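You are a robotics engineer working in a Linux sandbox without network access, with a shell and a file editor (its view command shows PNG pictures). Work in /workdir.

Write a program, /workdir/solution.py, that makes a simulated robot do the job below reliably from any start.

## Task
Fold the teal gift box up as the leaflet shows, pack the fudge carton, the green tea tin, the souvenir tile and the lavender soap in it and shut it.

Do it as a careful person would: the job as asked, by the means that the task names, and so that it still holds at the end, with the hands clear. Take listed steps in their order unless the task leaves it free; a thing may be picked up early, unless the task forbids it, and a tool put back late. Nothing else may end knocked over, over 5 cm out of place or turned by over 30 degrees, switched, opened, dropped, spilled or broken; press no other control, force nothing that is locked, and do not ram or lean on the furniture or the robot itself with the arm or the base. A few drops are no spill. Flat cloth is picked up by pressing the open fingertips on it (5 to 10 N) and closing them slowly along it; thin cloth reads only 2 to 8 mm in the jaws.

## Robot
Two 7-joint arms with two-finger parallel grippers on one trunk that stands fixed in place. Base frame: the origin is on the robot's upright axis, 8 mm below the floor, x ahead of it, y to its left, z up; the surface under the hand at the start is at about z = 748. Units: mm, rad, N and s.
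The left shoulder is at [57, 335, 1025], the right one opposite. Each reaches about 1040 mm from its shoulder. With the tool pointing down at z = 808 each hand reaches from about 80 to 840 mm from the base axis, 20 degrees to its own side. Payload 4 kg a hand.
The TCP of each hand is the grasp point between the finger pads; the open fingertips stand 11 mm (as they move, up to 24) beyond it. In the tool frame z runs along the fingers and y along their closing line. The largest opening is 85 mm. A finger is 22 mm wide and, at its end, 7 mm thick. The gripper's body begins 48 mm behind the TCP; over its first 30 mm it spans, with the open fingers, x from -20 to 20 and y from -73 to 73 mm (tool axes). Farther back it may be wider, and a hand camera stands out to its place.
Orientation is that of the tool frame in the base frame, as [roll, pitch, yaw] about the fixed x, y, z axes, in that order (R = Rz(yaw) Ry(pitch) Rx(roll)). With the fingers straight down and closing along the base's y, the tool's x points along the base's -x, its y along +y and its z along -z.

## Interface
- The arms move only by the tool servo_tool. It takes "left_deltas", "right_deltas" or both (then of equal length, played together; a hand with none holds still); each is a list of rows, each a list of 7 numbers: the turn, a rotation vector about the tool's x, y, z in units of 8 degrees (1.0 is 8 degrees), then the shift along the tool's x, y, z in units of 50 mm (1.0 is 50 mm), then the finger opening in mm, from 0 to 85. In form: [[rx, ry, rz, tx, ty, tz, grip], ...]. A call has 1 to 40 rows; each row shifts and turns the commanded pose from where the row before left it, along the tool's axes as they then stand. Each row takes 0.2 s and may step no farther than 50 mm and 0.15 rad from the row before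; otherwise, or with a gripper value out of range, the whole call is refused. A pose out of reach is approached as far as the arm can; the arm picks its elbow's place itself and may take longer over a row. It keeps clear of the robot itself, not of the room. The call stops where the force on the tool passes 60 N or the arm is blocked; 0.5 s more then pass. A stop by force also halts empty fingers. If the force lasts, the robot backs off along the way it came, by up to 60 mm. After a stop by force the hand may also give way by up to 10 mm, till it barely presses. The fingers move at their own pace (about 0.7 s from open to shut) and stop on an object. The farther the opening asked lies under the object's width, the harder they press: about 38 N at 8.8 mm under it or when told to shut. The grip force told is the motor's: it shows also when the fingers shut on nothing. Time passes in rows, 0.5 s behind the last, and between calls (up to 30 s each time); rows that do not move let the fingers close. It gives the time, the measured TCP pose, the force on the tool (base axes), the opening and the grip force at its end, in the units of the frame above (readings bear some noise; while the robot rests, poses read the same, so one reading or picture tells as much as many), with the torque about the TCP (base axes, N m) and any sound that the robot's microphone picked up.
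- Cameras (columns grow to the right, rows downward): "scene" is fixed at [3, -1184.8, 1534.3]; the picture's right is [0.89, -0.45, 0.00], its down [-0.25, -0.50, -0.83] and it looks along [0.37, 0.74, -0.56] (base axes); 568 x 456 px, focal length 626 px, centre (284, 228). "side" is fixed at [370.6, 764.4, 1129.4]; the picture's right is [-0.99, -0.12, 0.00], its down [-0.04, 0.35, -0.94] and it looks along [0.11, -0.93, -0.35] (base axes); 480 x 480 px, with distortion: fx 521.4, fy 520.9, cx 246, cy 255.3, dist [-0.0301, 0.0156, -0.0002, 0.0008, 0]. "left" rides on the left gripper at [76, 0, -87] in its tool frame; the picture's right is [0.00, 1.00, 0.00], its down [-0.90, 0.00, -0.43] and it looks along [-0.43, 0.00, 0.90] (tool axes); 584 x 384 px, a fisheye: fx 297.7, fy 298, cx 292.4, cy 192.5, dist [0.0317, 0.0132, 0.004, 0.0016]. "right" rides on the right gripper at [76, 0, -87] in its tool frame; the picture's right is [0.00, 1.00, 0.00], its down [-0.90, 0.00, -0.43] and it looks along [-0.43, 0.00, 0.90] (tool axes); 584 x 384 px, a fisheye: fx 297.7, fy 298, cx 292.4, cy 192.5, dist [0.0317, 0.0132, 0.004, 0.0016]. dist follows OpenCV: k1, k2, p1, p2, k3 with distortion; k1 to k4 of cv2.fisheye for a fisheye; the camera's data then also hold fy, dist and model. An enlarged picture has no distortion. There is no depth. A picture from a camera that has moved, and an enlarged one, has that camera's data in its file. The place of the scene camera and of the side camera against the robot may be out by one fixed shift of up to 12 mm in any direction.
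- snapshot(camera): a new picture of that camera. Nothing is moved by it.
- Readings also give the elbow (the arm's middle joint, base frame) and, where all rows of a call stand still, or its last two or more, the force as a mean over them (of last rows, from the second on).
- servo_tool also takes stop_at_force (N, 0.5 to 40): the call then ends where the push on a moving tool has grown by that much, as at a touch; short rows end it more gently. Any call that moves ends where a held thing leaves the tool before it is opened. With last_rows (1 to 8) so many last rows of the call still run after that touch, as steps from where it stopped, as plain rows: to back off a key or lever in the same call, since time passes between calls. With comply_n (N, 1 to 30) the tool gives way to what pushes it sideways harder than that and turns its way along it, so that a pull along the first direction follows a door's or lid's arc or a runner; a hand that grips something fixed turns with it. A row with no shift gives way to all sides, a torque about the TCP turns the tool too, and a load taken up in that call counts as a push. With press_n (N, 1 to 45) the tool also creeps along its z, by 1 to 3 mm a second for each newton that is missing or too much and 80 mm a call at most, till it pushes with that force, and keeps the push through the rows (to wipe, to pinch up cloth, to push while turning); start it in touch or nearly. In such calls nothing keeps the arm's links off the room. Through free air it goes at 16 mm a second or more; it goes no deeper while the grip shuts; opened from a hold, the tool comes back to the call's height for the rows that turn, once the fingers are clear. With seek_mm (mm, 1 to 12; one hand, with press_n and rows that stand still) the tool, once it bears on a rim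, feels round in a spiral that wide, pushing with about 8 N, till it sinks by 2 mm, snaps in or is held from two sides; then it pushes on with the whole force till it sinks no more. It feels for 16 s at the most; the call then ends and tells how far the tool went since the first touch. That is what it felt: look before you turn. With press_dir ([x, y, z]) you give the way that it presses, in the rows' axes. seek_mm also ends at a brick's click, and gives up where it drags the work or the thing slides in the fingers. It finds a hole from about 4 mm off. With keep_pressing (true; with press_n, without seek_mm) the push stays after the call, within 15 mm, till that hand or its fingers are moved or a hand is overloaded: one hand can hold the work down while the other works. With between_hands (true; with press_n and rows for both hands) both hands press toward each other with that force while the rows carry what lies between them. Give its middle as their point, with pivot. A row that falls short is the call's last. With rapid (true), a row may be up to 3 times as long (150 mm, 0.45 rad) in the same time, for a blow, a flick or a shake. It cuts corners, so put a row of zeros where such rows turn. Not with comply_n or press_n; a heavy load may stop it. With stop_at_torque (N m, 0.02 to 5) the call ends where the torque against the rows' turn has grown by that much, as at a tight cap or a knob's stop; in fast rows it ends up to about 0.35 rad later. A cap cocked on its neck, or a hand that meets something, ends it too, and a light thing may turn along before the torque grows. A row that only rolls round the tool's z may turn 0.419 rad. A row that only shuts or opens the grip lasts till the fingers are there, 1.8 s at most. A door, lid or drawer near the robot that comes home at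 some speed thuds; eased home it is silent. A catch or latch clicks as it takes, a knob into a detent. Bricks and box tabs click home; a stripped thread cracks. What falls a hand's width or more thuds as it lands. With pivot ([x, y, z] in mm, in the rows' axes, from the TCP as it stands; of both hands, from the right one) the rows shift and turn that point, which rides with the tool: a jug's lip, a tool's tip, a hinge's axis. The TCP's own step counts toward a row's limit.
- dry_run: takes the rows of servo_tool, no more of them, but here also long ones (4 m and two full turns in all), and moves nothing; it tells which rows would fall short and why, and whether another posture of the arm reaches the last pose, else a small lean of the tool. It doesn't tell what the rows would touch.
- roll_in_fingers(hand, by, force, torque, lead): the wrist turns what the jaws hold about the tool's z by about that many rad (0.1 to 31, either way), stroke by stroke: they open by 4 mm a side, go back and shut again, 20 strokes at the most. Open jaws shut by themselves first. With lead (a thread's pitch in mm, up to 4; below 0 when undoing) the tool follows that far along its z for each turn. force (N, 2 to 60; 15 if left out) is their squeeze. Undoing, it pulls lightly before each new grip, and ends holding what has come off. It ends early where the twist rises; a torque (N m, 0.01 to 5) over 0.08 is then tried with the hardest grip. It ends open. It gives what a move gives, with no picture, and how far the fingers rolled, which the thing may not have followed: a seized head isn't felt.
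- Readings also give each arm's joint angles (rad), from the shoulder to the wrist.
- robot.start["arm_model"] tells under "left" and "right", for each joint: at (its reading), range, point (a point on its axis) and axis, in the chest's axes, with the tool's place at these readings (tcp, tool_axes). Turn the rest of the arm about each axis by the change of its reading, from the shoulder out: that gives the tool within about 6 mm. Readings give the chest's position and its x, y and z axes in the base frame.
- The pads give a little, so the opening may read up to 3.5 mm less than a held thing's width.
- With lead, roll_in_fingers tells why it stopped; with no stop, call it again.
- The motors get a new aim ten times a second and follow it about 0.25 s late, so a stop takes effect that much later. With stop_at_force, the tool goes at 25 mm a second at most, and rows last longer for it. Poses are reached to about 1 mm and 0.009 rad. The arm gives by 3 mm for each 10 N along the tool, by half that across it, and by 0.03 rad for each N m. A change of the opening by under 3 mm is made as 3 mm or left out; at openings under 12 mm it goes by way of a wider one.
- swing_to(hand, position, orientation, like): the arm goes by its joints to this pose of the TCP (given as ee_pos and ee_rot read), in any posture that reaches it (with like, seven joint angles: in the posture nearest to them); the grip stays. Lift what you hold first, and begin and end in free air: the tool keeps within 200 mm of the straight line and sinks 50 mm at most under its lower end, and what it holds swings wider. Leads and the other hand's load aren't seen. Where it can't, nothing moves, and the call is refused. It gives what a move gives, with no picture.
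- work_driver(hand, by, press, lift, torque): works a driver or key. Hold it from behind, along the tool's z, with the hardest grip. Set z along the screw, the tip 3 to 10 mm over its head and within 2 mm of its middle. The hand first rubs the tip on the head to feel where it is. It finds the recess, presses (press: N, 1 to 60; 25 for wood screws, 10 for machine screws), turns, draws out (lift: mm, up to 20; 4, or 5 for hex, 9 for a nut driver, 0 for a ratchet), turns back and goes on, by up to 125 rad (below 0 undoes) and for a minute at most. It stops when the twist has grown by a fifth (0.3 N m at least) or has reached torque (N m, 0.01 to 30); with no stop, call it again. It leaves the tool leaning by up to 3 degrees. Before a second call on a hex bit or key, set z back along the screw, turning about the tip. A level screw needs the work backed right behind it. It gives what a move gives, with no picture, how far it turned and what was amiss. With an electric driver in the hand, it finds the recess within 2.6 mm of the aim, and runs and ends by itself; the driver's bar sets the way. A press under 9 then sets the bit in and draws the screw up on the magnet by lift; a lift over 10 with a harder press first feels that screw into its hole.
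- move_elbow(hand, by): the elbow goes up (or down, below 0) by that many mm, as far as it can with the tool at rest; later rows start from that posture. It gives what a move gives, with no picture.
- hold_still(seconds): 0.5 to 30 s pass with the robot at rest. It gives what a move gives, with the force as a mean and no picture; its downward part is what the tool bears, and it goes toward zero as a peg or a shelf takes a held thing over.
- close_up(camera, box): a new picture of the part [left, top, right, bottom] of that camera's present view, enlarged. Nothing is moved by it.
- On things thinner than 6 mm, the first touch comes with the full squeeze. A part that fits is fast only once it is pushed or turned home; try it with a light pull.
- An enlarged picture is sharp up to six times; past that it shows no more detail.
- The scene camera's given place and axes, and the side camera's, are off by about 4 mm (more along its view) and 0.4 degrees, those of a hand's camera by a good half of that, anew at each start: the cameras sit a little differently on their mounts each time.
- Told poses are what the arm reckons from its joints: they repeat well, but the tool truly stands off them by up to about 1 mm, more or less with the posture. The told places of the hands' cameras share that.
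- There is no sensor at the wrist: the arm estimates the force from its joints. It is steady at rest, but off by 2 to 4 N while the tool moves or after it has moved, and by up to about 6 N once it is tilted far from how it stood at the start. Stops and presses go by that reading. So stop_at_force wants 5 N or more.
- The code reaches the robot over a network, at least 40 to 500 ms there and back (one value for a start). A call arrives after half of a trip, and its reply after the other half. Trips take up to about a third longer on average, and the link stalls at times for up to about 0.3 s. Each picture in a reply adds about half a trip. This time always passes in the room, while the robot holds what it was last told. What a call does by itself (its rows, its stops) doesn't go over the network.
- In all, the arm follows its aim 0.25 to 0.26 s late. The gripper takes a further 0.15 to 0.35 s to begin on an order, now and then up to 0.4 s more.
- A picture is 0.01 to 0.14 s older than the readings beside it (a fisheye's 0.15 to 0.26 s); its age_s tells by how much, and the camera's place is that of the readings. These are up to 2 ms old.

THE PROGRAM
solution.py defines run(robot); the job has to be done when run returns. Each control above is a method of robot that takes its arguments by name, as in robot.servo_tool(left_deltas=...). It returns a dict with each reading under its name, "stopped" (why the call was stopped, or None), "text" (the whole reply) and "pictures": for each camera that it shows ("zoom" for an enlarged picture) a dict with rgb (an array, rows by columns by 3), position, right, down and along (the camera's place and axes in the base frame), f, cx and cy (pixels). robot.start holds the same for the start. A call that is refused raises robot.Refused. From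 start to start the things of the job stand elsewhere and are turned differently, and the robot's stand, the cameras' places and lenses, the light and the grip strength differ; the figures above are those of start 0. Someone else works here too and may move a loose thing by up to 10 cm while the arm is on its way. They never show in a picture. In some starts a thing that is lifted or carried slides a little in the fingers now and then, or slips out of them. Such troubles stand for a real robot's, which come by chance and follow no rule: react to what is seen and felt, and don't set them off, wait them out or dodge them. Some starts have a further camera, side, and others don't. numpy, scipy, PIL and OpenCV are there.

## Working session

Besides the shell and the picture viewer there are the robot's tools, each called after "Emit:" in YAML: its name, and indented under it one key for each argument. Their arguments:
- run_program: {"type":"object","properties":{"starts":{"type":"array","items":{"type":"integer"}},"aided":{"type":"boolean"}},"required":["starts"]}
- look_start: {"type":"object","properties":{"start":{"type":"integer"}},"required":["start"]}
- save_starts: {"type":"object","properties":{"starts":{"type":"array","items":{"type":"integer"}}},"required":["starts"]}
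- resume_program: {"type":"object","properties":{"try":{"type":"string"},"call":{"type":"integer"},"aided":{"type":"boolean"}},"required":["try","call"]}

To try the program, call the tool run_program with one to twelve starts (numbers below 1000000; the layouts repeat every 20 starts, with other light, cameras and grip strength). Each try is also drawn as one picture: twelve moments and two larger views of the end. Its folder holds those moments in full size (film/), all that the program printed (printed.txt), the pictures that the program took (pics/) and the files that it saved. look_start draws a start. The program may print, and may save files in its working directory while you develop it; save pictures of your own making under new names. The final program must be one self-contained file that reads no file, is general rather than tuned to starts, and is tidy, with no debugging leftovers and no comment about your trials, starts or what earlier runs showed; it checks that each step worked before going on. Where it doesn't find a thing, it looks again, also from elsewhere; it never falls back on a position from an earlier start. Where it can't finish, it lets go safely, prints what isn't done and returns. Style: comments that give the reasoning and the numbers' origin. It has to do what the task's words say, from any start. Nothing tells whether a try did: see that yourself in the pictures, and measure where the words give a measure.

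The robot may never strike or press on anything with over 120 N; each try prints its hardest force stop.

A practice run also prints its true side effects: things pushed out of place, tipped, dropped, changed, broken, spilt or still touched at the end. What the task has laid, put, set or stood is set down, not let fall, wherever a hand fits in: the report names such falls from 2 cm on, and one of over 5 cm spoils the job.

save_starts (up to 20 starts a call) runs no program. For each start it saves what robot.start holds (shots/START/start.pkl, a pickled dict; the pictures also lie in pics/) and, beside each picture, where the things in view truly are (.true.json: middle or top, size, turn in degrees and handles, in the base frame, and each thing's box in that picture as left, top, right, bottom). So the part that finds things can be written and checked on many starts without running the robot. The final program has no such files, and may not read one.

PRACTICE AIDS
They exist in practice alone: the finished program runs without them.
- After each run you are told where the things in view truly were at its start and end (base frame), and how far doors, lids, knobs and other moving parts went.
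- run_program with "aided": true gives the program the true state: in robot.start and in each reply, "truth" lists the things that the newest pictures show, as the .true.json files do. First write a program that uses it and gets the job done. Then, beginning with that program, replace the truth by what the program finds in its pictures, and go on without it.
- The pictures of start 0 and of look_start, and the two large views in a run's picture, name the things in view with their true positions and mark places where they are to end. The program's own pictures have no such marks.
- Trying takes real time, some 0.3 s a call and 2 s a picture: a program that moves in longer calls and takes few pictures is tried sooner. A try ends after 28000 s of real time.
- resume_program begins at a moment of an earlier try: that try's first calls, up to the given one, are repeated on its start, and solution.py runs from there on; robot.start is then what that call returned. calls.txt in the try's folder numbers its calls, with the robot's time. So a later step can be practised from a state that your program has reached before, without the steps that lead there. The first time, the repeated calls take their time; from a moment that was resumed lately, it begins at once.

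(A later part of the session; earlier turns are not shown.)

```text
truly, parts that move: teal gift box right lid wing turns from 90 (shut) to 0 (open) degrees: 0 at the start, 0 to 162.5 on the way, 95.9 at the end; teal gift box lid turns from 90 (shut) to 0 (open) degrees: 0 at the start, -1 to 93.3 on the way, 93.3 at the end; teal gift box right back ear turns from 90 (shut) to 0 (open) degrees: 0 at the start, -39.6 to 145.6 on the way, 89.5 at the end; teal gift box lid flap turns from 90 (shut) to 0 (open) degrees: 0 at the start, -1.1 to 112.2 on the way, 86.5 at the end; teal gift box back wall turns from 90 (shut) to 0 (open) degrees: -0 at the start, -0 to 90.5 on the way, 87.8 at the end; teal gift box right front ear turns from 90 (shut) to 0 (open) degrees: -0 at the start, -39.7 to 145.2 on the way, 89.6 at the end; teal gift box left lid wing turns from 90 (shut) to 0 (open) degrees: 0 at the start, 0 to 158.4 on the way, 93.4 at the end; teal gift box inner wall turns from 90 (shut) to 0 (open) degrees: -0 at the start, -3.7 to 109.3 on the way, 87.2 at the end
The box is folded, packed and shut.

start 323: the program ran to its end; ended at 633 s after 267 calls; force stops 0; side effects: none; picture: runs/043_start323/film.png
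truly, at the start (base frame, mm): teal gift box middle [525.0, 57.0, 751.0], turned -164.0 degrees; fudge carton middle [444.0, 395.0, 759.0], turned 136.0 degrees; teal gift box inside top [526.0, 55.0, 752.0], turned -164.0 degrees; green tea tin middle [581.0, 445.0, 760.0], turned 94.0 degrees; souvenir tile middle [621.0, 338.0, 757.0], turned -40.0 degrees; lavender soap middle [590.0, -438.0, 759.0], turned 111.0 degrees; teal gift box inner wall middle [476.0, 225.0, 751.0], turned to -0.0 degrees (shut 90.0, open 0.0); teal gift box right side middle [411.0, 23.0, 751.0], turned to 0.0 degrees (shut 90.0, open 0.0); teal gift box wall top middle [484.0, 196.0, 751.0], turned to -0.0 degrees (shut 90.0, open 0.0); teal gift box right back ear middle [443.0, -85.0, 751.0], turned to 0.0 degrees (shut 90.0, open 0.0); teal gift box left front ear middle [608.0, 198.0, 751.0], turned to -0.0 degrees (shut 90.0, open 0.0); teal gift box front wall middle [493.0, 166.0, 751.0], turned to -0.0 degrees (shut 90.0, open 0.0); teal gift box right front ear middle [380.0, 131.0, 751.0], turned to -0.0 degrees (shut 90.0, open 0.0); teal gift box back wall middle [558.0, -53.0, 751.0], turned to -0.0 degrees (shut 90.0, open 0.0); teal gift box right lid wing middle [486.0, -192.0, 751.0], turned to 0.0 degrees (shut 90.0, open 0.0); teal gift box lid middle [589.0, -158.0, 751.0], turned to 0.0 degrees (shut 90.0, open 0.0)
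truly, at the end (base frame, mm): teal gift box middle [498.0, 87.0, 751.0], turned -179.0 degrees; fudge carton middle [463.0, 111.0, 762.0], turned 91.0 degrees; teal gift box inside top [498.0, 85.0, 752.0], turned -179.0 degrees; green tea tin middle [530.0, 120.0, 763.0], turned 31.0 degrees; souvenir tile middle [466.0, 38.0, 760.0], turned -89.0 degrees; lavender soap middle [531.0, 54.0, 762.0], turned 91.0 degrees; teal gift box wall top middle [497.0, 170.0, 806.0], turned to 89.5 degrees (shut 90.0, open 0.0); teal gift box right front ear middle [434.0, 169.0, 779.0], turned to 89.6 degrees (shut 90.0, open 0.0); teal gift box front wall middle [497.0, 174.0, 779.0], turned to 89.5 degrees (shut 90.0, open 0.0); teal gift box inner wall middle [497.0, 166.0, 779.0], turned to 89.7 degrees (shut 90.0, open 0.0); teal gift box lid flap middle [497.0, 162.0, 780.0], turned to 86.7 degrees (shut 90.0, open 0.0); teal gift box left front ear middle [559.0, 171.0, 779.0], turned to 89.6 degrees (shut 90.0, open 0.0); teal gift box lid middle [498.0, 80.0, 805.0], turned to 93.2 degrees (shut 90.0, open 0.0); teal gift box right lid wing middle [413.0, 82.0, 783.0], turned to 94.1 degrees (shut 90.0, open 0.0); teal gift box right side middle [406.0, 85.0, 779.0], turned to 89.4 degrees (shut 90.0, open 0.0); teal gift box left lid wing middle [583.0, 84.0, 783.0], turned to 95.7 degrees (shut 90.0, open 0.0)
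truly, parts that move: teal gift box inner wall turns from 90 (shut) to 0 (open) degrees: -0 at the start, -3.5 to 109.5 on the way, 89.7 at the end; teal gift box right side turns from 90 (shut) to 0 (open) degrees: 0 at the start, 0 to 148.4 on the way, 89.4 at the end; teal gift box wall top turns from 90 (shut) to 0 (open) degrees: -0 at the start, -0 to 98.2 on the way, 89.5 at the end; teal gift box right back ear turns from 90 (shut) to 0 (open) degrees: 0 at the start, -34.4 to 144.3 on the way, 89.5 at the end; teal gift box left front ear turns from 90 (shut) to 0 (open) degrees: -0 at the start, -30.7 to 146.5 on the way, 89.6 at the end; teal gift box front wall turns from 90 (shut) to 0 (open) degrees: -0 at the start, -0 to 90.5 on the way, 89.5 at the end; teal gift box right front ear turns from 90 (shut) to 0 (open) degrees: -0 at the start, -34.5 to 147.3 on the way, 89.6 at the end; teal gift box back wall turns from 90 (shut) to 0 (open) degrees: -0 at the start, -0.1 to 90.5 on the way, 87.8 at the end
The box is folded, packed and shut.

start 324: the program ran to its end; ended at 633 s after 284 calls; force stops 0; side effects: none; picture: runs/043_start324/film.png
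truly, at the start (base frame, mm): teal gift box middle [549.0, 108.0, 737.0], turned 162.0 degrees; fudge carton middle [405.0, 391.0, 745.0], turned 155.0 degrees; teal gift box inside top [548.0, 107.0, 738.0], turned 162.0 degrees; green tea tin middle [692.0, 315.0, 746.0], turned 50.0 degrees; souvenir tile middle [679.0, 450.0, 743.0], turned 108.0 degrees; lavender soap middle [597.0, -300.0, 745.0], turned -178.0 degrees; teal gift box right front ear middle [471.0, 253.0, 737.0], turned to -0.0 degrees (shut 90.0, open 0.0); teal gift box right back ear middle [401.0, 39.0, 737.0], turned to 0.0 degrees (shut 90.0, open 0.0); teal gift box right lid wing middle [375.0, -73.0, 737.0], turned to 0.0 degrees (shut 90.0, open 0.0); teal gift box inner wall middle [604.0, 275.0, 737.0], turned to -0.0 degrees (shut 90.0, open 0.0); teal gift box wall top middle [595.0, 246.0, 737.0], turned to -0.0 degrees (shut 90.0, open 0.0); teal gift box right side middle [436.0, 146.0, 737.0], turned to 0.0 degrees (shut 90.0, open 0.0); teal gift box front wall middle [585.0, 217.0, 737.0], turned to -0.0 degrees (shut 90.0, open 0.0); teal gift box lid middle [479.0, -104.0, 737.0], turned to 0.0 degrees (shut 90.0, open 0.0); teal gift box back wall middle [513.0, 0.0, 737.0], turned to -0.0 degrees (shut 90.0, open 0.0); teal gift box lid flap middle [446.0, -203.0, 737.0], turned to 0.0 degrees (shut 90.0, open 0.0)
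truly, at the end (base frame, mm): teal gift box middle [513.0, 113.0, 737.0], turned -175.0 degrees; fudge carton middle [476.0, 134.0, 748.0], turned 95.0 degrees; teal gift box inside top [513.0, 111.0, 738.0], turned -175.0 degrees; green tea tin middle [541.0, 148.0, 749.0], turned -11.0 degrees; souvenir tile middle [486.0, 61.0, 746.0], turned 5.0 degrees; lavender soap middle [551.0, 82.0, 748.0], turned -85.0 degrees; teal gift box wall top middle [507.0, 196.0, 792.0], turned to 89.8 degrees (shut 90.0, open 0.0); teal gift box right front ear middle [444.0, 191.0, 765.0], turned to 89.6 degrees (shut 90.0, open 0.0); teal gift box front wall middle [506.0, 200.0, 765.0], turned to 89.5 degrees (shut 90.0, open 0.0); teal gift box inner wall middle [507.0, 193.0, 765.0], turned to 89.5 degrees (shut 90.0, open 0.0); teal gift box lid flap middle [507.0, 188.0, 766.0], turned to 86.5 degrees (shut 90.0, open 0.0); teal gift box left front ear middle [569.0, 201.0, 765.0], turned to 89.6 degrees (shut 90.0, open 0.0); teal gift box lid middle [514.0, 106.0, 790.0], turned to 93.3 degrees (shut 90.0, open 0.0); teal gift box right lid wing middle [429.0, 103.0, 769.0], turned to 95.6 degrees (shut 90.0, open 0.0); teal gift box right side middle [422.0, 106.0, 765.0], turned to 89.5 degrees (shut 90.0, open 0.0); teal gift box left lid wing middle [599.0, 116.0, 769.0], turned to 94.2 degrees (shut 90.0, open 0.0)
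truly, parts that move: teal gift box right front ear turns from 90 (shut) to 0 (open) degrees: -0 at the start, -27.4 to 145 on the way, 89.6 at the end; teal gift box right back ear turns from 90 (shut) to 0 (open) degrees: 0 at the start, -27.4 to 142.7 on the way, 89.5 at the end; teal gift box right lid wing turns from 90 (shut) to 0 (open) degrees: 0 at the start, 0 to 162.5 on the way, 95.6 at the end; teal gift box inner wall turns from 90 (shut) to 0 (open) degrees: -0 at the start, -3.6 to 107.6 on the way, 89.5 at the end; teal gift box wall top turns from 90 (shut) to 0 (open) degrees: -0 at the start, -0 to 98.4 on the way, 89.8 at the end; teal gift box right side turns from 90 (shut) to 0 (open) degrees: 0 at the start, 0 to 146.1 on the way, 89.5 at the end; teal gift box front wall turns from 90 (shut) to 0 (open) degrees: -0 at the start, -0 to 90.5 on the way, 89.5 at the end; teal gift box lid turns from 90 (shut) to 0 (open) degrees: 0 at the start, -1.1 to 93.3 on the way, 93.3 at the end
The box is folded, packed and shut.

start 325: the program ran to its end; ended at 807 s after 321 calls; force stops 0; side effects: none; picture: runs/043_start325/film.png
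truly, at the start (base frame, mm): teal gift box middle [638.0, 63.0, 749.0], turned 166.0 degrees; fudge carton middle [548.0, 337.0, 757.0], turned 169.0 degrees; teal gift box inside top [638.0, 61.0, 750.0], turned 166.0 degrees; green tea tin middle [824.0, 244.0, 758.0], turned 151.0 degrees; souvenir tile middle [464.0, 245.0, 755.0], turned 33.0 degrees; lavender soap middle [701.0, -334.0, 757.0], turned -48.0 degrees; teal gift box right lid wing middle [479.0, -132.0, 749.0], turned to 0.0 degrees (shut 90.0, open 0.0); teal gift box lid middle [586.0, -154.0, 749.0], turned to 0.0 degrees (shut 90.0, open 0.0); teal gift box right front ear middle [549.0, 200.0, 749.0], turned to -0.0 degrees (shut 90.0, open 0.0); teal gift box lid flap middle [561.0, -256.0, 749.0], turned to 0.0 degrees (shut 90.0, open 0.0); teal gift box right back ear middle [496.0, -18.0, 749.0], turned to 0.0 degrees (shut 90.0, open 0.0); teal gift box back wall middle [611.0, -48.0, 749.0], turned to -0.0 degrees (shut 90.0, open 0.0); teal gift box right side middle [523.0, 91.0, 749.0], turned to 0.0 degrees (shut 90.0, open 0.0); teal gift box left lid wing middle [690.0, -183.0, 749.0], turned to 0.0 degrees (shut 90.0, open 0.0); teal gift box wall top middle [673.0, 204.0, 749.0], turned to -0.0 degrees (shut 90.0, open 0.0); teal gift box front wall middle [665.0, 174.0, 749.0], turned to -0.0 degrees (shut 90.0, open 0.0)
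truly, at the end (base frame, mm): teal gift box middle [504.0, 95.0, 749.0], turned -176.0 degrees; fudge carton middle [467.0, 117.0, 760.0], turned 94.0 degrees; teal gift box inside top [505.0, 93.0, 750.0], turned -176.0 degrees; green tea tin middle [533.0, 130.0, 761.0], turned 49.0 degrees; souvenir tile middle [475.0, 44.0, 758.0], turned 4.0 degrees; lavender soap middle [543.0, 63.0, 760.0], turned 95.0 degrees; teal gift box wall top middle [499.0, 178.0, 803.0], turned to 93.5 degrees (shut 90.0, open 0.0); teal gift box right front ear middle [437.0, 174.0, 776.0], turned to 89.6 degrees (shut 90.0, open 0.0); teal gift box front wall middle [499.0, 182.0, 776.0], turned to 89.5 degrees (shut 90.0, open 0.0); teal gift box inner wall middle [499.0, 174.0, 776.0], turned to 85.7 degrees (shut 90.0, open 0.0); teal gift box lid flap middle [499.0, 170.0, 777.0], turned to 86.3 degrees (shut 90.0, open 0.0); teal gift box left front ear middle [561.0, 182.0, 776.0], turned to 89.6 degrees (shut 90.0, open 0.0); teal gift box lid middle [505.0, 88.0, 802.0], turned to 93.5 degrees (shut 90.0, open 0.0); teal gift box right lid wing middle [419.0, 85.0, 780.0], turned to 92.9 degrees (shut 90.0, open 0.0); teal gift box right side middle [413.0, 89.0, 776.0], turned to 89.6 degrees (shut 90.0, open 0.0); teal gift box left lid wing middle [589.0, 96.0, 780.0], turned to 95.6 degrees (shut 90.0, open 0.0)
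truly, parts that move: teal gift box right lid wing turns from 90 (shut) to 0 (open) degrees: 0 at the start, 0 to 157.4 on the way, 92.9 at the end; teal gift box lid turns from 90 (shut) to 0 (open) degrees: 0 at the start, -1.1 to 93.5 on the way, 93.5 at the end; teal gift box right front ear turns from 90 (shut) to 0 (open) degrees: -0 at the start, -32.3 to 146.2 on the way, 89.6 at the end; teal gift box lid flap turns from 90 (shut) to 0 (open) degrees: 0 at the start, -1.6 to 112.7 on the way, 86.3 at the end; teal gift box right back ear turns from 90 (shut) to 0 (open) degrees: 0 at the start, -32.2 to 144.9 on the way, 89.5 at the end; teal gift box back wall turns from 90 (shut) to 0 (open) degrees: -0 at the start, -0 to 90.5 on the way, 87.8 at the end; teal gift box right side turns from 90 (shut) to 0 (open) degrees: 0 at the start, -0.2 to 147.9 on the way, 89.6 at the end; teal gift box left lid wing turns from 90 (shut) to 0 (open) degrees: 0 at the start, 0 to 162.1 on the way, 95.6 at the end
The box is folded, packed and shut.

start 326: the program ran to its end; ended at 712 s after 284 calls; force stops 0; side effects: none; picture: runs/043_start326/film.png
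truly, at the start (base frame, mm): teal gift box middle [518.0, 81.0, 744.0], turned 167.0 degrees; fudge carton middle [579.0, 422.0, 753.0], turned 13.0 degrees; teal gift box inside top [517.0, 80.0, 746.0], turned 167.0 degrees; green tea tin middle [487.0, 356.0, 753.0], turned 79.0 degrees; souvenir tile middle [329.0, 357.0, 751.0], turned -107.0 degrees; lavender soap middle [502.0, -327.0, 753.0], turned -103.0 degrees; teal gift box right back ear middle [377.0, -2.0, 744.0], turned to 0.0 degrees (shut 90.0, open 0.0); teal gift box right lid wing middle [362.0, -116.0, 744.0], turned to 0.0 degrees (shut 90.0, open 0.0); teal gift box back wall middle [492.0, -30.0, 744.0], turned to -0.0 degrees (shut 90.0, open 0.0); teal gift box right side middle [401.0, 108.0, 744.0], turned to 0.0 degrees (shut 90.0, open 0.0); teal gift box lid middle [468.0, -136.0, 744.0], turned to 0.0 degrees (shut 90.0, open 0.0); teal gift box inner wall middle [556.0, 253.0, 744.0], turned to -0.0 degrees (shut 90.0, open 0.0); teal gift box wall top middle [550.0, 223.0, 744.0], turned to -0.0 degrees (shut 90.0, open 0.0); teal gift box lid flap middle [445.0, -238.0, 744.0], turned to 0.0 degrees (shut 90.0, open 0.0); teal gift box left back ear middle [609.0, -55.0, 744.0], turned to 0.0 degrees (shut 90.0, open 0.0); teal gift box right front ear middle [426.0, 217.0, 744.0], turned to -0.0 degrees (shut 90.0, open 0.0)
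truly, at the end (base frame, mm): teal gift box middle [471.0, 64.0, 744.0], turned -180.0 degrees; fudge carton middle [436.0, 84.0, 756.0], turned -90.0 degrees; teal gift box inside top [471.0, 62.0, 746.0], turned -180.0 degrees; green tea tin middle [504.0, 96.0, 756.0], turned 14.0 degrees; souvenir tile middle [440.0, 12.0, 754.0], turned -179.0 degrees; lavender soap middle [508.0, 30.0, 756.0], turned -89.0 degrees; teal gift box wall top middle [471.0, 147.0, 799.0], turned to 90.9 degrees (shut 90.0, open 0.0); teal gift box front wall middle [471.0, 150.0, 772.0], turned to 89.5 degrees (shut 90.0, open 0.0); teal gift box right front ear middle [408.0, 146.0, 772.0], turned to 89.6 degrees (shut 90.0, open 0.0); teal gift box inner wall middle [471.0, 143.0, 772.0], turned to 88.4 degrees (shut 90.0, open 0.0); teal gift box lid flap middle [471.0, 139.0, 773.0], turned to 86.6 degrees (shut 90.0, open 0.0); teal gift box left front ear middle [533.0, 147.0, 772.0], turned to 89.6 degrees (shut 90.0, open 0.0); teal gift box lid middle [471.0, 56.0, 798.0], turned to 93.2 degrees (shut 90.0, open 0.0); teal gift box right lid wing middle [386.0, 59.0, 776.0], turned to 95.1 degrees (shut 90.0, open 0.0); teal gift box right side middle [380.0, 63.0, 772.0], turned to 89.5 degrees (shut 90.0, open 0.0); teal gift box left lid wing middle [556.0, 60.0, 776.0], turned to 95.2 degrees (shut 90.0, open 0.0)
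truly, parts that move: teal gift box right back ear turns from 90 (shut) to 0 (open) degrees: 0 at the start, -27.9 to 144.4 on the way, 89.5 at the end; teal gift box right lid wing turns from 90 (shut) to 0 (open) degrees: 0 at the start, 0 to 161.2 on the way, 95.1 at the end; teal gift box back wall turns from 90 (shut) to 0 (open) degrees: -0 at the start, -0 to 90.5 on the way, 87.8 at the end; teal gift box right side turns from 90 (shut) to 0 (open) degrees: 0 at the start, 0 to 146.9 on the way, 89.5 at the end; teal gift box lid turns from 90 (shut) to 0 (open) degrees: 0 at the start, -1.1 to 93.2 on the way, 93.2 at the end; teal gift box inner wall turns from 90 (shut) to 0 (open) degrees: -0 at the start, -3.5 to 102.7 on the way, 88.4 at the end; teal gift box wall top turns from 90 (shut) to 0 (open) degrees: -0 at the start, -0 to 98.4 on the way, 90.9 at the end; teal gift box lid flap turns from 90 (shut) to 0 (open) degrees: 0 at the start, -1.4 to 115 on the way, 86.6 at the end
The box is folded, packed and shut.

start 327: the program ran to its end; ended at 674 s after 286 calls; force stops 0; side effects: none; picture: runs/043_start327/film.png
truly, at the start (base frame, mm): teal gift box middle [415.0, 56.0, 743.0], turned -179.0 degrees; fudge carton middle [367.0, 354.0, 752.0], turned 56.0 degrees; teal gift box inside top [415.0, 54.0, 745.0], turned -179.0 degrees; green tea tin middle [621.0, 294.0, 752.0], turned 114.0 degrees; souvenir tile middle [516.0, 304.0, 750.0], turned 115.0 degrees; lavender soap middle [543.0, -505.0, 752.0], turned -20.0 degrees; teal gift box back wall middle [416.0, -58.0, 743.0], turned to -0.0 degrees (shut 90.0, open 0.0); teal gift box inner wall middle [413.0, 231.0, 743.0], turned to -0.0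 degrees (shut 90.0, open 0.0); teal gift box left back ear middle [535.0, -55.0, 743.0], turned to 0.0 degrees (shut 90.0, open 0.0); teal gift box wall top middle [413.0, 201.0, 743.0], turned to -0.0 degrees (shut 90.0, open 0.0); teal gift box lid middle [418.0, -167.0, 743.0], turned to 0.0 degrees (shut 90.0, open 0.0); teal gift box left lid wing middle [526.0, -170.0, 743.0], turned to 0.0 degrees (shut 90.0, open 0.0); teal gift box left front ear middle [533.0, 170.0, 743.0], turned to -0.0 degrees (shut 90.0, open 0.0); teal gift box left side middle [534.0, 57.0, 743.0], turned to 0.0 degrees (shut 90.0, open 0.0); teal gift box front wall middle [414.0, 170.0, 743.0], turned to -0.0 degrees (shut 90.0, open 0.0); teal gift box right back ear middle [297.0, -58.0, 743.0], turned to 0.0 degrees (shut 90.0, open 0.0)
truly, at the end (base frame, mm): teal gift box middle [471.0, 66.0, 743.0], turned 179.0 degrees; fudge carton middle [435.0, 89.0, 755.0], turned -91.0 degrees; teal gift box inside top [471.0, 64.0, 745.0], turned 179.0 degrees; green tea tin middle [504.0, 97.0, 755.0], turned 43.0 degrees; souvenir tile middle [439.0, 17.0, 753.0], turned 89.0 degrees; lavender soap middle [507.0, 31.0, 755.0], turned 90.0 degrees; teal gift box wall top middle [472.0, 149.0, 798.0], turned to 93.0 degrees (shut 90.0, open 0.0); teal gift box right front ear middle [410.0, 150.0, 771.0], turned to 89.6 degrees (shut 90.0, open 0.0); teal gift box front wall middle [472.0, 153.0, 771.0], turned to 89.5 degrees (shut 90.0, open 0.0); teal gift box inner wall middle [472.0, 146.0, 771.0], turned to 86.2 degrees (shut 90.0, open 0.0); teal gift box lid flap middle [472.0, 141.0, 773.0], turned to 86.7 degrees (shut 90.0, open 0.0); teal gift box left front ear middle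 [535.0, 148.0, 771.0], turned to 89.6 degrees (shut 90.0, open 0.0); teal gift box lid middle [471.0, 59.0, 797.0], turned to 93.1 degrees (shut 90.0, open 0.0); teal gift box right lid wing middle [386.0, 63.0, 776.0], turned to 96.3 degrees (shut 90.0, open 0.0); teal gift box right side middle [379.0, 67.0, 771.0], turned to 89.6 degrees (shut 90.0, open 0.0); teal gift box left lid wing middle [555.0, 61.0, 776.0], turned to 96.9 degrees (shut 90.0, open 0.0)
truly, parts that move: teal gift box back wall turns from 90 (shut) to 0 (open) degrees: -0 at the start, -0 to 90.5 on the way, 87.8 at the end; teal gift box inner wall turns from 90 (shut) to 0 (open) degrees: -0 at the start, -3.3 to 108.7 on the way, 86.2 at the end; teal gift box left back ear turns from 90 (shut) to 0 (open) degrees: 0 at the start, -48.9 to 145.3 on the way, 89.5 at the end; teal gift box wall top turns from 90 (shut) to 0 (open) degrees: -0 at the start, -0 to 98.2 on the way, 93 at the end; teal gift box lid turns from 90 (shut) to 0 (open) degrees: 0 at the start, -1.1 to 93.1 on the way, 93.1 at the end; teal gift box left lid wing turns from 90 (shut) to 0 (open) degrees: 0 at the start, 0 to 164.3 on the way, 96.9 at the end; teal gift box left front ear turns from 90 (shut) to 0 (open) degrees: -0 at the start, -49 to 147.8 on the way, 89.6 at the end; teal gift box left side turns from 90 (shut) to 0 (open) degrees: 0 at the start, 0 to 152.2 on the way, 89.6 at the end
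The box is folded, packed and shut.

start 328: the program ran to its end; ended at 658 s after 311 calls; force stops 0; side effects: none; picture: runs/043_start328/film.png
truly, at the start (base frame, mm): teal gift box middle [562.0, 52.0, 743.0], turned 170.0 degrees; fudge carton middle [326.0, 248.0, 751.0], turned -56.0 degrees; teal gift box inside top [562.0, 50.0, 744.0], turned 170.0 degrees; green tea tin middle [354.0, 110.0, 752.0], turned 2.0 degrees; souvenir tile middle [294.0, 410.0, 749.0], turned 109.0 degrees; lavender soap middle [329.0, -335.0, 751.0], turned -46.0 degrees; teal gift box lid middle [522.0, -168.0, 743.0], turned to 0.0 degrees (shut 90.0, open 0.0); teal gift box back wall middle [542.0, -61.0, 743.0], turned to -0.0 degrees (shut 90.0, open 0.0); teal gift box right lid wing middle [415.0, -153.0, 743.0], turned to 0.0 degrees (shut 90.0, open 0.0); teal gift box left lid wing middle [629.0, -191.0, 743.0], turned to 0.0 degrees (shut 90.0, open 0.0); teal gift box right back ear middle [425.0, -38.0, 743.0], turned to 0.0 degrees (shut 90.0, open 0.0); teal gift box left back ear middle [659.0, -80.0, 743.0], turned to 0.0 degrees (shut 90.0, open 0.0); teal gift box lid flap middle [504.0, -271.0, 743.0], turned to 0.0 degrees (shut 90.0, open 0.0); teal gift box inner wall middle [593.0, 224.0, 743.0], turned to -0.0 degrees (shut 90.0, open 0.0); teal gift box right side middle [445.0, 73.0, 743.0], turned to 0.0 degrees (shut 90.0, open 0.0); teal gift box left side middle [679.0, 31.0, 743.0], turned to 0.0 degrees (shut 90.0, open 0.0)
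truly, at the end (base frame, mm): teal gift box middle [483.0, 75.0, 743.0], turned -179.0 degrees; fudge carton middle [446.0, 97.0, 754.0], turned -89.0 degrees; teal gift box inside top [483.0, 74.0, 744.0], turned -179.0 degrees; green tea tin middle [514.0, 108.0, 755.0], turned -59.0 degrees; souvenir tile middle [451.0, 23.0, 752.0], turned 1.0 degrees; lavender soap middle [519.0, 42.0, 754.0], turned 91.0 degrees; teal gift box wall top middle [482.0, 159.0, 798.0], turned to 91.2 degrees (shut 90.0, open 0.0); teal gift box right front ear middle [419.0, 158.0, 770.0], turned to 89.6 degrees (shut 90.0, open 0.0); teal gift box front wall middle [482.0, 162.0, 770.0], turned to 89.5 degrees (shut 90.0, open 0.0); teal gift box inner wall middle [482.0, 155.0, 770.0], turned to 88.1 degrees (shut 90.0, open 0.0); teal gift box lid flap middle [482.0, 150.0, 772.0], turned to 86.9 degrees (shut 90.0, open 0.0); teal gift box left front ear middle [544.0, 160.0, 770.0], turned to 89.6 degrees (shut 90.0, open 0.0); teal gift box lid middle [483.0, 68.0, 797.0], turned to 92.9 degrees (shut 90.0, open 0.0); teal gift box right lid wing middle [398.0, 70.0, 775.0], turned to 94.4 degrees (shut 90.0, open 0.0); teal gift box right side middle [391.0, 74.0, 770.0], turned to 89.4 degrees (shut 90.0, open 0.0); teal gift box left lid wing middle [568.0, 73.0, 775.0], turned to 95.4 degrees (shut 90.0, open 0.0)
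truly, parts that move: teal gift box lid turns from 90 (shut) to 0 (open) degrees: 0 at the start, -1.2 to 92.9 on the way, 92.9 at the end; teal gift box back wall turns from 90 (shut) to 0 (open) degrees: -0 at the start, -0 to 90.5 on the way, 87.8 at the end; teal gift box right lid wing turns from 90 (shut) to 0 (open) degrees: 0 at the start, 0 to 160.5 on the way, 94.4 at the end; teal gift box left lid wing turns from 90 (shut) to 0 (open) degrees: 0 at the start, 0 to 162.3 on the way, 95.4 at the end; teal gift box right back ear turns from 90 (shut) to 0 (open) degrees: 0 at the start, -27.9 to 145.2 on the way, 89.5 at the end; teal gift box left back ear turns from 90 (shut) to 0 (open) degrees: 0 at the start, -33.6 to 142.7 on the way, 89.5 at the end; teal gift box lid flap turns from 90 (shut) to 0 (open) degrees: 0 at the start, -1.4 to 108.9 on the way, 86.9 at the end; teal gift box inner wall turns from 90 (shut) to 0 (open) degrees: -0 at the start, -3.7 to 100.5 on the way, 88.1 at the end
The box is folded, packed and shut.

start 329: the program ran to its end; ended at 755 s after 281 calls; force stops 0; side effects: none; picture: runs/043_start329/film.png
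truly, at the start (base frame, mm): teal gift box middle [638.0, 119.0, 736.0], turned 170.0 degrees; fudge carton middle [517.0, 436.0, 745.0], turned -65.0 degrees; teal gift box inside top [638.0, 118.0, 738.0], turned 170.0 degrees; green tea tin middle [655.0, 425.0, 745.0], turned 34.0 degrees; souvenir tile middle [815.0, 270.0, 743.0], turned 108.0 degrees; lavender soap middle [576.0, -307.0, 745.0], turned -3.0 degrees; teal gift box right front ear middle [542.0, 252.0, 736.0], turned to -0.0 degrees (shut 90.0, open 0.0); teal gift box inner wall middle [670.0, 292.0, 736.0], turned to -0.0 degrees (shut 90.0, open 0.0); teal gift box wall top middle [665.0, 262.0, 736.0], turned to -0.0 degrees (shut 90.0, open 0.0); teal gift box front wall middle [659.0, 232.0, 736.0], turned to -0.0 degrees (shut 90.0, open 0.0); teal gift box right lid wing middle [491.0, -84.0, 736.0], turned to 0.0 degrees (shut 90.0, open 0.0); teal gift box right side middle [521.0, 141.0, 736.0], turned to 0.0 degrees (shut 90.0, open 0.0); teal gift box right back ear middle [501.0, 30.0, 736.0], turned to 0.0 degrees (shut 90.0, open 0.0); teal gift box left front ear middle [776.0, 209.0, 736.0], turned to -0.0 degrees (shut 90.0, open 0.0); teal gift box lid middle [598.0, -100.0, 736.0], turned to 0.0 degrees (shut 90.0, open 0.0); teal gift box back wall middle [618.0, 7.0, 736.0], turned to -0.0 degrees (shut 90.0, open 0.0)
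truly, at the end (base frame, mm): teal gift box middle [532.0, 122.0, 736.0], turned -173.0 degrees; fudge carton middle [493.0, 139.0, 748.0], turned -83.0 degrees; teal gift box inside top [532.0, 120.0, 738.0], turned -173.0 degrees; green tea tin middle [560.0, 157.0, 748.0], turned -23.0 degrees; souvenir tile middle [506.0, 67.0, 746.0], turned 8.0 degrees; lavender soap middle [572.0, 93.0, 748.0], turned 96.0 degrees; teal gift box wall top middle [521.0, 205.0, 791.0], turned to 93.2 degrees (shut 90.0, open 0.0); teal gift box right front ear middle [459.0, 197.0, 764.0], turned to 89.6 degrees (shut 90.0, open 0.0); teal gift box front wall middle [521.0, 208.0, 764.0], turned to 89.5 degrees (shut 90.0, open 0.0); teal gift box inner wall middle [522.0, 201.0, 764.0], turned to 86.1 degrees (shut 90.0, open 0.0); teal gift box lid flap middle [522.0, 196.0, 765.0], turned to 86.4 degrees (shut 90.0, open 0.0); teal gift box left front ear middle [583.0, 213.0, 764.0], turned to 89.6 degrees (shut 90.0, open 0.0); teal gift box lid middle [533.0, 115.0, 789.0], turned to 93.5 degrees (shut 90.0, open 0.0); teal gift box right lid wing middle [448.0, 107.0, 768.0], turned to 94.1 degrees (shut 90.0, open 0.0); teal gift box right side middle [441.0, 110.0, 764.0], turned to 89.6 degrees (shut 90.0, open 0.0); teal gift box left lid wing middle [616.0, 129.0, 768.0], turned to 97.4 degrees (shut 90.0, open 0.0)
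truly, parts that move: teal gift box right front ear turns from 90 (shut) to 0 (open) degrees: -0 at the start, -33.3 to 143.8 on the way, 89.6 at the end; teal gift box inner wall turns from 90 (shut) to 0 (open) degrees: -0 at the start, -4 to 103.2 on the way, 86.1 at the end; teal gift box wall top turns from 90 (shut) to 0 (open) degrees: -0 at the start, -0 to 98.5 on the way, 93.2 at the end; teal gift box front wall turns from 90 (shut) to 0 (open) degrees: -0 at the start, -0 to 90.5 on the way, 89.5 at the end; teal gift box right lid wing turns from 90 (shut) to 0 (open) degrees: 0 at the start, 0 to 159.3 on the way, 94.1 at the end; teal gift box right side turns from 90 (shut) to 0 (open) degrees: 0 at the start, 0 to 148.2 on the way, 89.6 at the end; teal gift box right back ear turns from 90 (shut) to 0 (open) degrees: 0 at the start, -33.3 to 145.1 on the way, 89.5 at the end; teal gift box left front ear turns from 90 (shut) to 0 (open) degrees: -0 at the start, -33.3 to 148.7 on the way, 89.6 at the end
The box is folded, packed and shut.
```

Emit:
run_program:
  starts: [330,331,332,333,334,335,336,337,338,339]

```text
start 330: the program ran to its end; ended at 722 s after 286 calls; force stops 0; side effects: none; picture: runs/044_start330/film.png
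truly, at the start (base frame, mm): teal gift box middle [472.0, 142.0, 735.0], turned -176.0 degrees; fudge carton middle [545.0, 396.0, 743.0], turned -164.0 degrees; teal gift box inside top [472.0, 141.0, 736.0], turned -176.0 degrees; green tea tin middle [381.0, 403.0, 744.0], turned -12.0 degrees; souvenir tile middle [698.0, 368.0, 741.0], turned -12.0 degrees; lavender soap middle [510.0, -394.0, 743.0], turned 87.0 degrees; teal gift box right back ear middle [361.0, 21.0, 735.0], turned to 0.0 degrees (shut 90.0, open 0.0); teal gift box right lid wing middle [380.0, -92.0, 735.0], turned to 0.0 degrees (shut 90.0, open 0.0); teal gift box back wall middle [480.0, 28.0, 735.0], turned to -0.0 degrees (shut 90.0, open 0.0); teal gift box lid middle [488.0, -80.0, 735.0], turned to 0.0 degrees (shut 90.0, open 0.0); teal gift box right side middle [353.0, 134.0, 735.0], turned to 0.0 degrees (shut 90.0, open 0.0); teal gift box lid flap middle [496.0, -185.0, 735.0], turned to 0.0 degrees (shut 90.0, open 0.0); teal gift box inner wall middle [459.0, 317.0, 735.0], turned to -0.0 degrees (shut 90.0, open 0.0); teal gift box wall top middle [461.0, 287.0, 735.0], turned to -0.0 degrees (shut 90.0, open 0.0); teal gift box front wall middle [464.0, 256.0, 735.0], turned to -0.0 degrees (shut 90.0, open 0.0); teal gift box left lid wing middle [597.0, -76.0, 735.0], turned to 0.0 degrees (shut 90.0, open 0.0)
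truly, at the end (base frame, mm): teal gift box middle [415.0, 35.0, 735.0], turned -176.0 degrees; fudge carton middle [378.0, 58.0, 746.0], turned 94.0 degrees; teal gift box inside top [415.0, 34.0, 736.0], turned -176.0 degrees; green tea tin middle [444.0, 72.0, 747.0], turned -72.0 degrees; souvenir tile middle [386.0, -14.0, 744.0], turned -86.0 degrees; lavender soap middle [453.0, 5.0, 746.0], turned 94.0 degrees; teal gift box wall top middle [409.0, 119.0, 790.0], turned to 93.1 degrees (shut 90.0, open 0.0); teal gift box front wall middle [409.0, 122.0, 763.0], turned to 89.5 degrees (shut 90.0, open 0.0); teal gift box left front ear middle [471.0, 123.0, 763.0], turned to 89.6 degrees (shut 90.0, open 0.0); teal gift box inner wall middle [409.0, 115.0, 763.0], turned to 86.1 degrees (shut 90.0, open 0.0); teal gift box lid flap middle [410.0, 110.0, 764.0], turned to 86.6 degrees (shut 90.0, open 0.0); teal gift box right front ear middle [347.0, 114.0, 763.0], turned to 89.6 degrees (shut 90.0, open 0.0); teal gift box back wall middle [421.0, -52.0, 763.0], turned to 87.8 degrees (shut 90.0, open 0.0); teal gift box lid middle [416.0, 28.0, 789.0], turned to 93.2 degrees (shut 90.0, open 0.0); teal gift box right back ear middle [359.0, -52.0, 763.0], turned to 89.5 degrees (shut 90.0, open 0.0); teal gift box left back ear middle [483.0, -43.0, 763.0], turned to 89.5 degrees (shut 90.0, open 0.0)
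truly, parts that move: teal gift box right back ear turns from 90 (shut) to 0 (open) degrees: 0 at the start, -49.7 to 144.1 on the way, 89.5 at the end; teal gift box right lid wing turns from 90 (shut) to 0 (open) degrees: 0 at the start, 0 to 160.8 on the way, 95 at the end; teal gift box back wall turns from 90 (shut) to 0 (open) degrees: -0 at the start, -0 to 90.5 on the way, 87.8 at the end; teal gift box lid turns from 90 (shut) to 0 (open) degrees: 0 at the start, -1.1 to 93.2 on the way, 93.2 at the end; teal gift box right side turns from 90 (shut) to 0 (open) degrees: 0 at the start, 0 to 152.3 on the way, 89.6 at the end; teal gift box lid flap turns from 90 (shut) to 0 (open) degrees: 0 at the start, -1.4 to 112.1 on the way, 86.6 at the end; teal gift box inner wall turns from 90 (shut) to 0 (open) degrees: -0 at the start, -3.4 to 109 on the way, 86.1 at the end; teal gift box wall top turns from 90 (shut) to 0 (open) degrees: -0 at the start, -0 to 98.2 on the way, 93.1 at the end
The box is folded, packed and shut.

start 331: the program ran to its end; ended at 698 s after 316 calls; force stops 0; side effects: none; picture: runs/044_start331/film.png
truly, at the start (base frame, mm): teal gift box middle [467.0, 40.0, 736.0], turned -178.0 degrees; fudge carton middle [498.0, 310.0, 744.0], turned -111.0 degrees; teal gift box inside top [467.0, 38.0, 737.0], turned -178.0 degrees; green tea tin middle [289.0, 285.0, 745.0], turned -66.0 degrees; souvenir tile middle [628.0, 226.0, 742.0], turned 78.0 degrees; lavender soap middle [474.0, -396.0, 744.0], turned 43.0 degrees; teal gift box lid middle [476.0, -184.0, 736.0], turned to 0.0 degrees (shut 90.0, open 0.0); teal gift box left lid wing middle [585.0, -183.0, 736.0], turned to 0.0 degrees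 (shut 90.0, open 0.0); teal gift box back wall middle [472.0, -75.0, 736.0], turned to -0.0 degrees (shut 90.0, open 0.0); teal gift box left back ear middle [591.0, -68.0, 736.0], turned to 0.0 degrees (shut 90.0, open 0.0); gift box leaflet middle [763.0, -110.0, 867.0], turned -84.0 degrees; teal gift box lid flap middle [481.0, -288.0, 736.0], turned to 0.0 degrees (shut 90.0, open 0.0); teal gift box right lid wing middle [368.0, -192.0, 736.0], turned to 0.0 degrees (shut 90.0, open 0.0); teal gift box inner wall middle [460.0, 215.0, 736.0], turned to -0.0 degrees (shut 90.0, open 0.0); teal gift box right back ear middle [353.0, -78.0, 736.0], turned to 0.0 degrees (shut 90.0, open 0.0); teal gift box wall top middle [461.0, 185.0, 736.0], turned to -0.0 degrees (shut 90.0, open 0.0)
truly, at the end (base frame, mm): teal gift box middle [442.0, 32.0, 736.0], turned -180.0 degrees; fudge carton middle [406.0, 54.0, 747.0], turned -90.0 degrees; teal gift box inside top [442.0, 30.0, 737.0], turned -180.0 degrees; green tea tin middle [474.0, 65.0, 748.0], turned -120.0 degrees; souvenir tile middle [410.0, -20.0, 745.0], turned 1.0 degrees; lavender soap middle [477.0, -2.0, 747.0], turned 91.0 degrees; teal gift box wall top middle [442.0, 116.0, 791.0], turned to 91.9 degrees (shut 90.0, open 0.0); teal gift box front wall middle [442.0, 119.0, 764.0], turned to 89.5 degrees (shut 90.0, open 0.0); teal gift box inner wall middle [442.0, 112.0, 764.0], turned to 87.3 degrees (shut 90.0, open 0.0); teal gift box right front ear middle [380.0, 115.0, 764.0], turned to 89.6 degrees (shut 90.0, open 0.0); teal gift box lid flap middle [442.0, 107.0, 765.0], turned to 86.7 degrees (shut 90.0, open 0.0); teal gift box left front ear middle [505.0, 115.0, 764.0], turned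 to 89.6 degrees (shut 90.0, open 0.0); teal gift box back wall middle [442.0, -56.0, 764.0], turned to 87.8 degrees (shut 90.0, open 0.0); teal gift box right back ear middle [380.0, -52.0, 764.0], turned to 89.5 degrees (shut 90.0, open 0.0); teal gift box lid middle [442.0, 25.0, 790.0], turned to 93.1 degrees (shut 90.0, open 0.0); teal gift box left back ear middle [505.0, -51.0, 764.0], turned to 89.5 degrees (shut 90.0, open 0.0)
truly, parts that move: teal gift box lid turns from 90 (shut) to 0 (open) degrees: 0 at the start, -1 to 93.1 on the way, 93.1 at the end; teal gift box left lid wing turns from 90 (shut) to 0 (open) degrees: 0 at the start, 0 to 161.8 on the way, 95.2 at the end; teal gift box back wall turns from 90 (shut) to 0 (open) degrees: -0 at the start, -0 to 90.5 on the way, 87.8 at the end; teal gift box left back ear turns from 90 (shut) to 0 (open) degrees: 0 at the start, -39.5 to 141.8 on the way, 89.5 at the end; teal gift box lid flap turns from 90 (shut) to 0 (open) degrees: 0 at the start, -1.1 to 111.7 on the way, 86.7 at the end; teal gift box right lid wing turns from 90 (shut) to 0 (open) degrees: 0 at the start, 0 to 159.9 on the way, 94.3 at the end; teal gift box inner wall turns from 90 (shut) to 0 (open) degrees: -0 at the start, -3.9 to 109.6 on the way, 87.3 at the end; teal gift box right back ear turns from 90 (shut) to 0 (open) degrees: 0 at the start, -32.5 to 145.7 on the way, 89.5 at the end
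The box is folded, packed and shut.

start 332: the program ran to its end; ended at 684 s after 304 calls; force stops 0; side effects: none; picture: runs/044_start332/film.png
truly, at the start (base frame, mm): teal gift box middle [474.0, -175.0, 738.0], turned 2.0 degrees; fudge carton middle [409.0, 312.0, 746.0], turned -58.0 degrees; teal gift box inside top [474.0, -173.0, 739.0], turned 2.0 degrees; green tea tin middle [503.0, 257.0, 747.0], turned 42.0 degrees; souvenir tile middle [705.0, 146.0, 744.0], turned -58.0 degrees; lavender soap middle [308.0, -404.0, 746.0], turned 135.0 degrees; teal gift box front wall middle [479.0, -289.0, 738.0], turned to -0.0 degrees (shut 90.0, open 0.0); teal gift box wall top middle [480.0, -320.0, 738.0], turned to -0.0 degrees (shut 90.0, open 0.0); teal gift box inner wall middle [482.0, -350.0, 738.0], turned to -0.0 degrees (shut 90.0, open 0.0); teal gift box right front ear middle [598.0, -282.0, 738.0], turned to -0.0 degrees (shut 90.0, open 0.0); teal gift box left front ear middle [360.0, -292.0, 738.0], turned to -0.0 degrees (shut 90.0, open 0.0); teal gift box right side middle [593.0, -169.0, 738.0], turned to 0.0 degrees (shut 90.0, open 0.0); teal gift box left side middle [355.0, -180.0, 738.0], turned to 0.0 degrees (shut 90.0, open 0.0); teal gift box lid flap middle [460.0, 153.0, 738.0], turned to 0.0 degrees (shut 90.0, open 0.0); gift box leaflet middle [734.0, -167.0, 869.0], turned -91.0 degrees; teal gift box back wall middle [469.0, -60.0, 738.0], turned to -0.0 degrees (shut 90.0, open 0.0)
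truly, at the end (base frame, mm): teal gift box middle [442.0, -48.0, 738.0], turned -5.0 degrees; fudge carton middle [403.0, -69.0, 749.0], turned -95.0 degrees; teal gift box inside top [442.0, -46.0, 739.0], turned -5.0 degrees; green tea tin middle [471.0, -85.0, 750.0], turned -16.0 degrees; souvenir tile middle [415.0, 2.0, 747.0], turned -94.0 degrees; lavender soap middle [480.0, -16.0, 749.0], turned -95.0 degrees; teal gift box wall top middle [435.0, -131.0, 793.0], turned to 92.6 degrees (shut 90.0, open 0.0); teal gift box front wall middle [435.0, -134.0, 766.0], turned to 89.5 degrees (shut 90.0, open 0.0); teal gift box inner wall middle [436.0, -127.0, 765.0], turned to 86.6 degrees (shut 90.0, open 0.0); teal gift box right front ear middle [497.0, -136.0, 766.0], turned to 89.6 degrees (shut 90.0, open 0.0); teal gift box lid flap middle [436.0, -123.0, 766.0], turned to 86.4 degrees (shut 90.0, open 0.0); teal gift box left front ear middle [373.0, -126.0, 766.0], turned to 89.6 degrees (shut 90.0, open 0.0); teal gift box lid middle [442.0, -41.0, 791.0], turned to 93.4 degrees (shut 90.0, open 0.0); gift box leaflet middle [734.0, -167.0, 869.0], turned -91.0 degrees; teal gift box back wall middle [449.0, 40.0, 766.0], turned to 87.8 degrees (shut 90.0, open 0.0); teal gift box right lid wing middle [527.0, -50.0, 770.0], turned to 95.0 degrees (shut 90.0, open 0.0)
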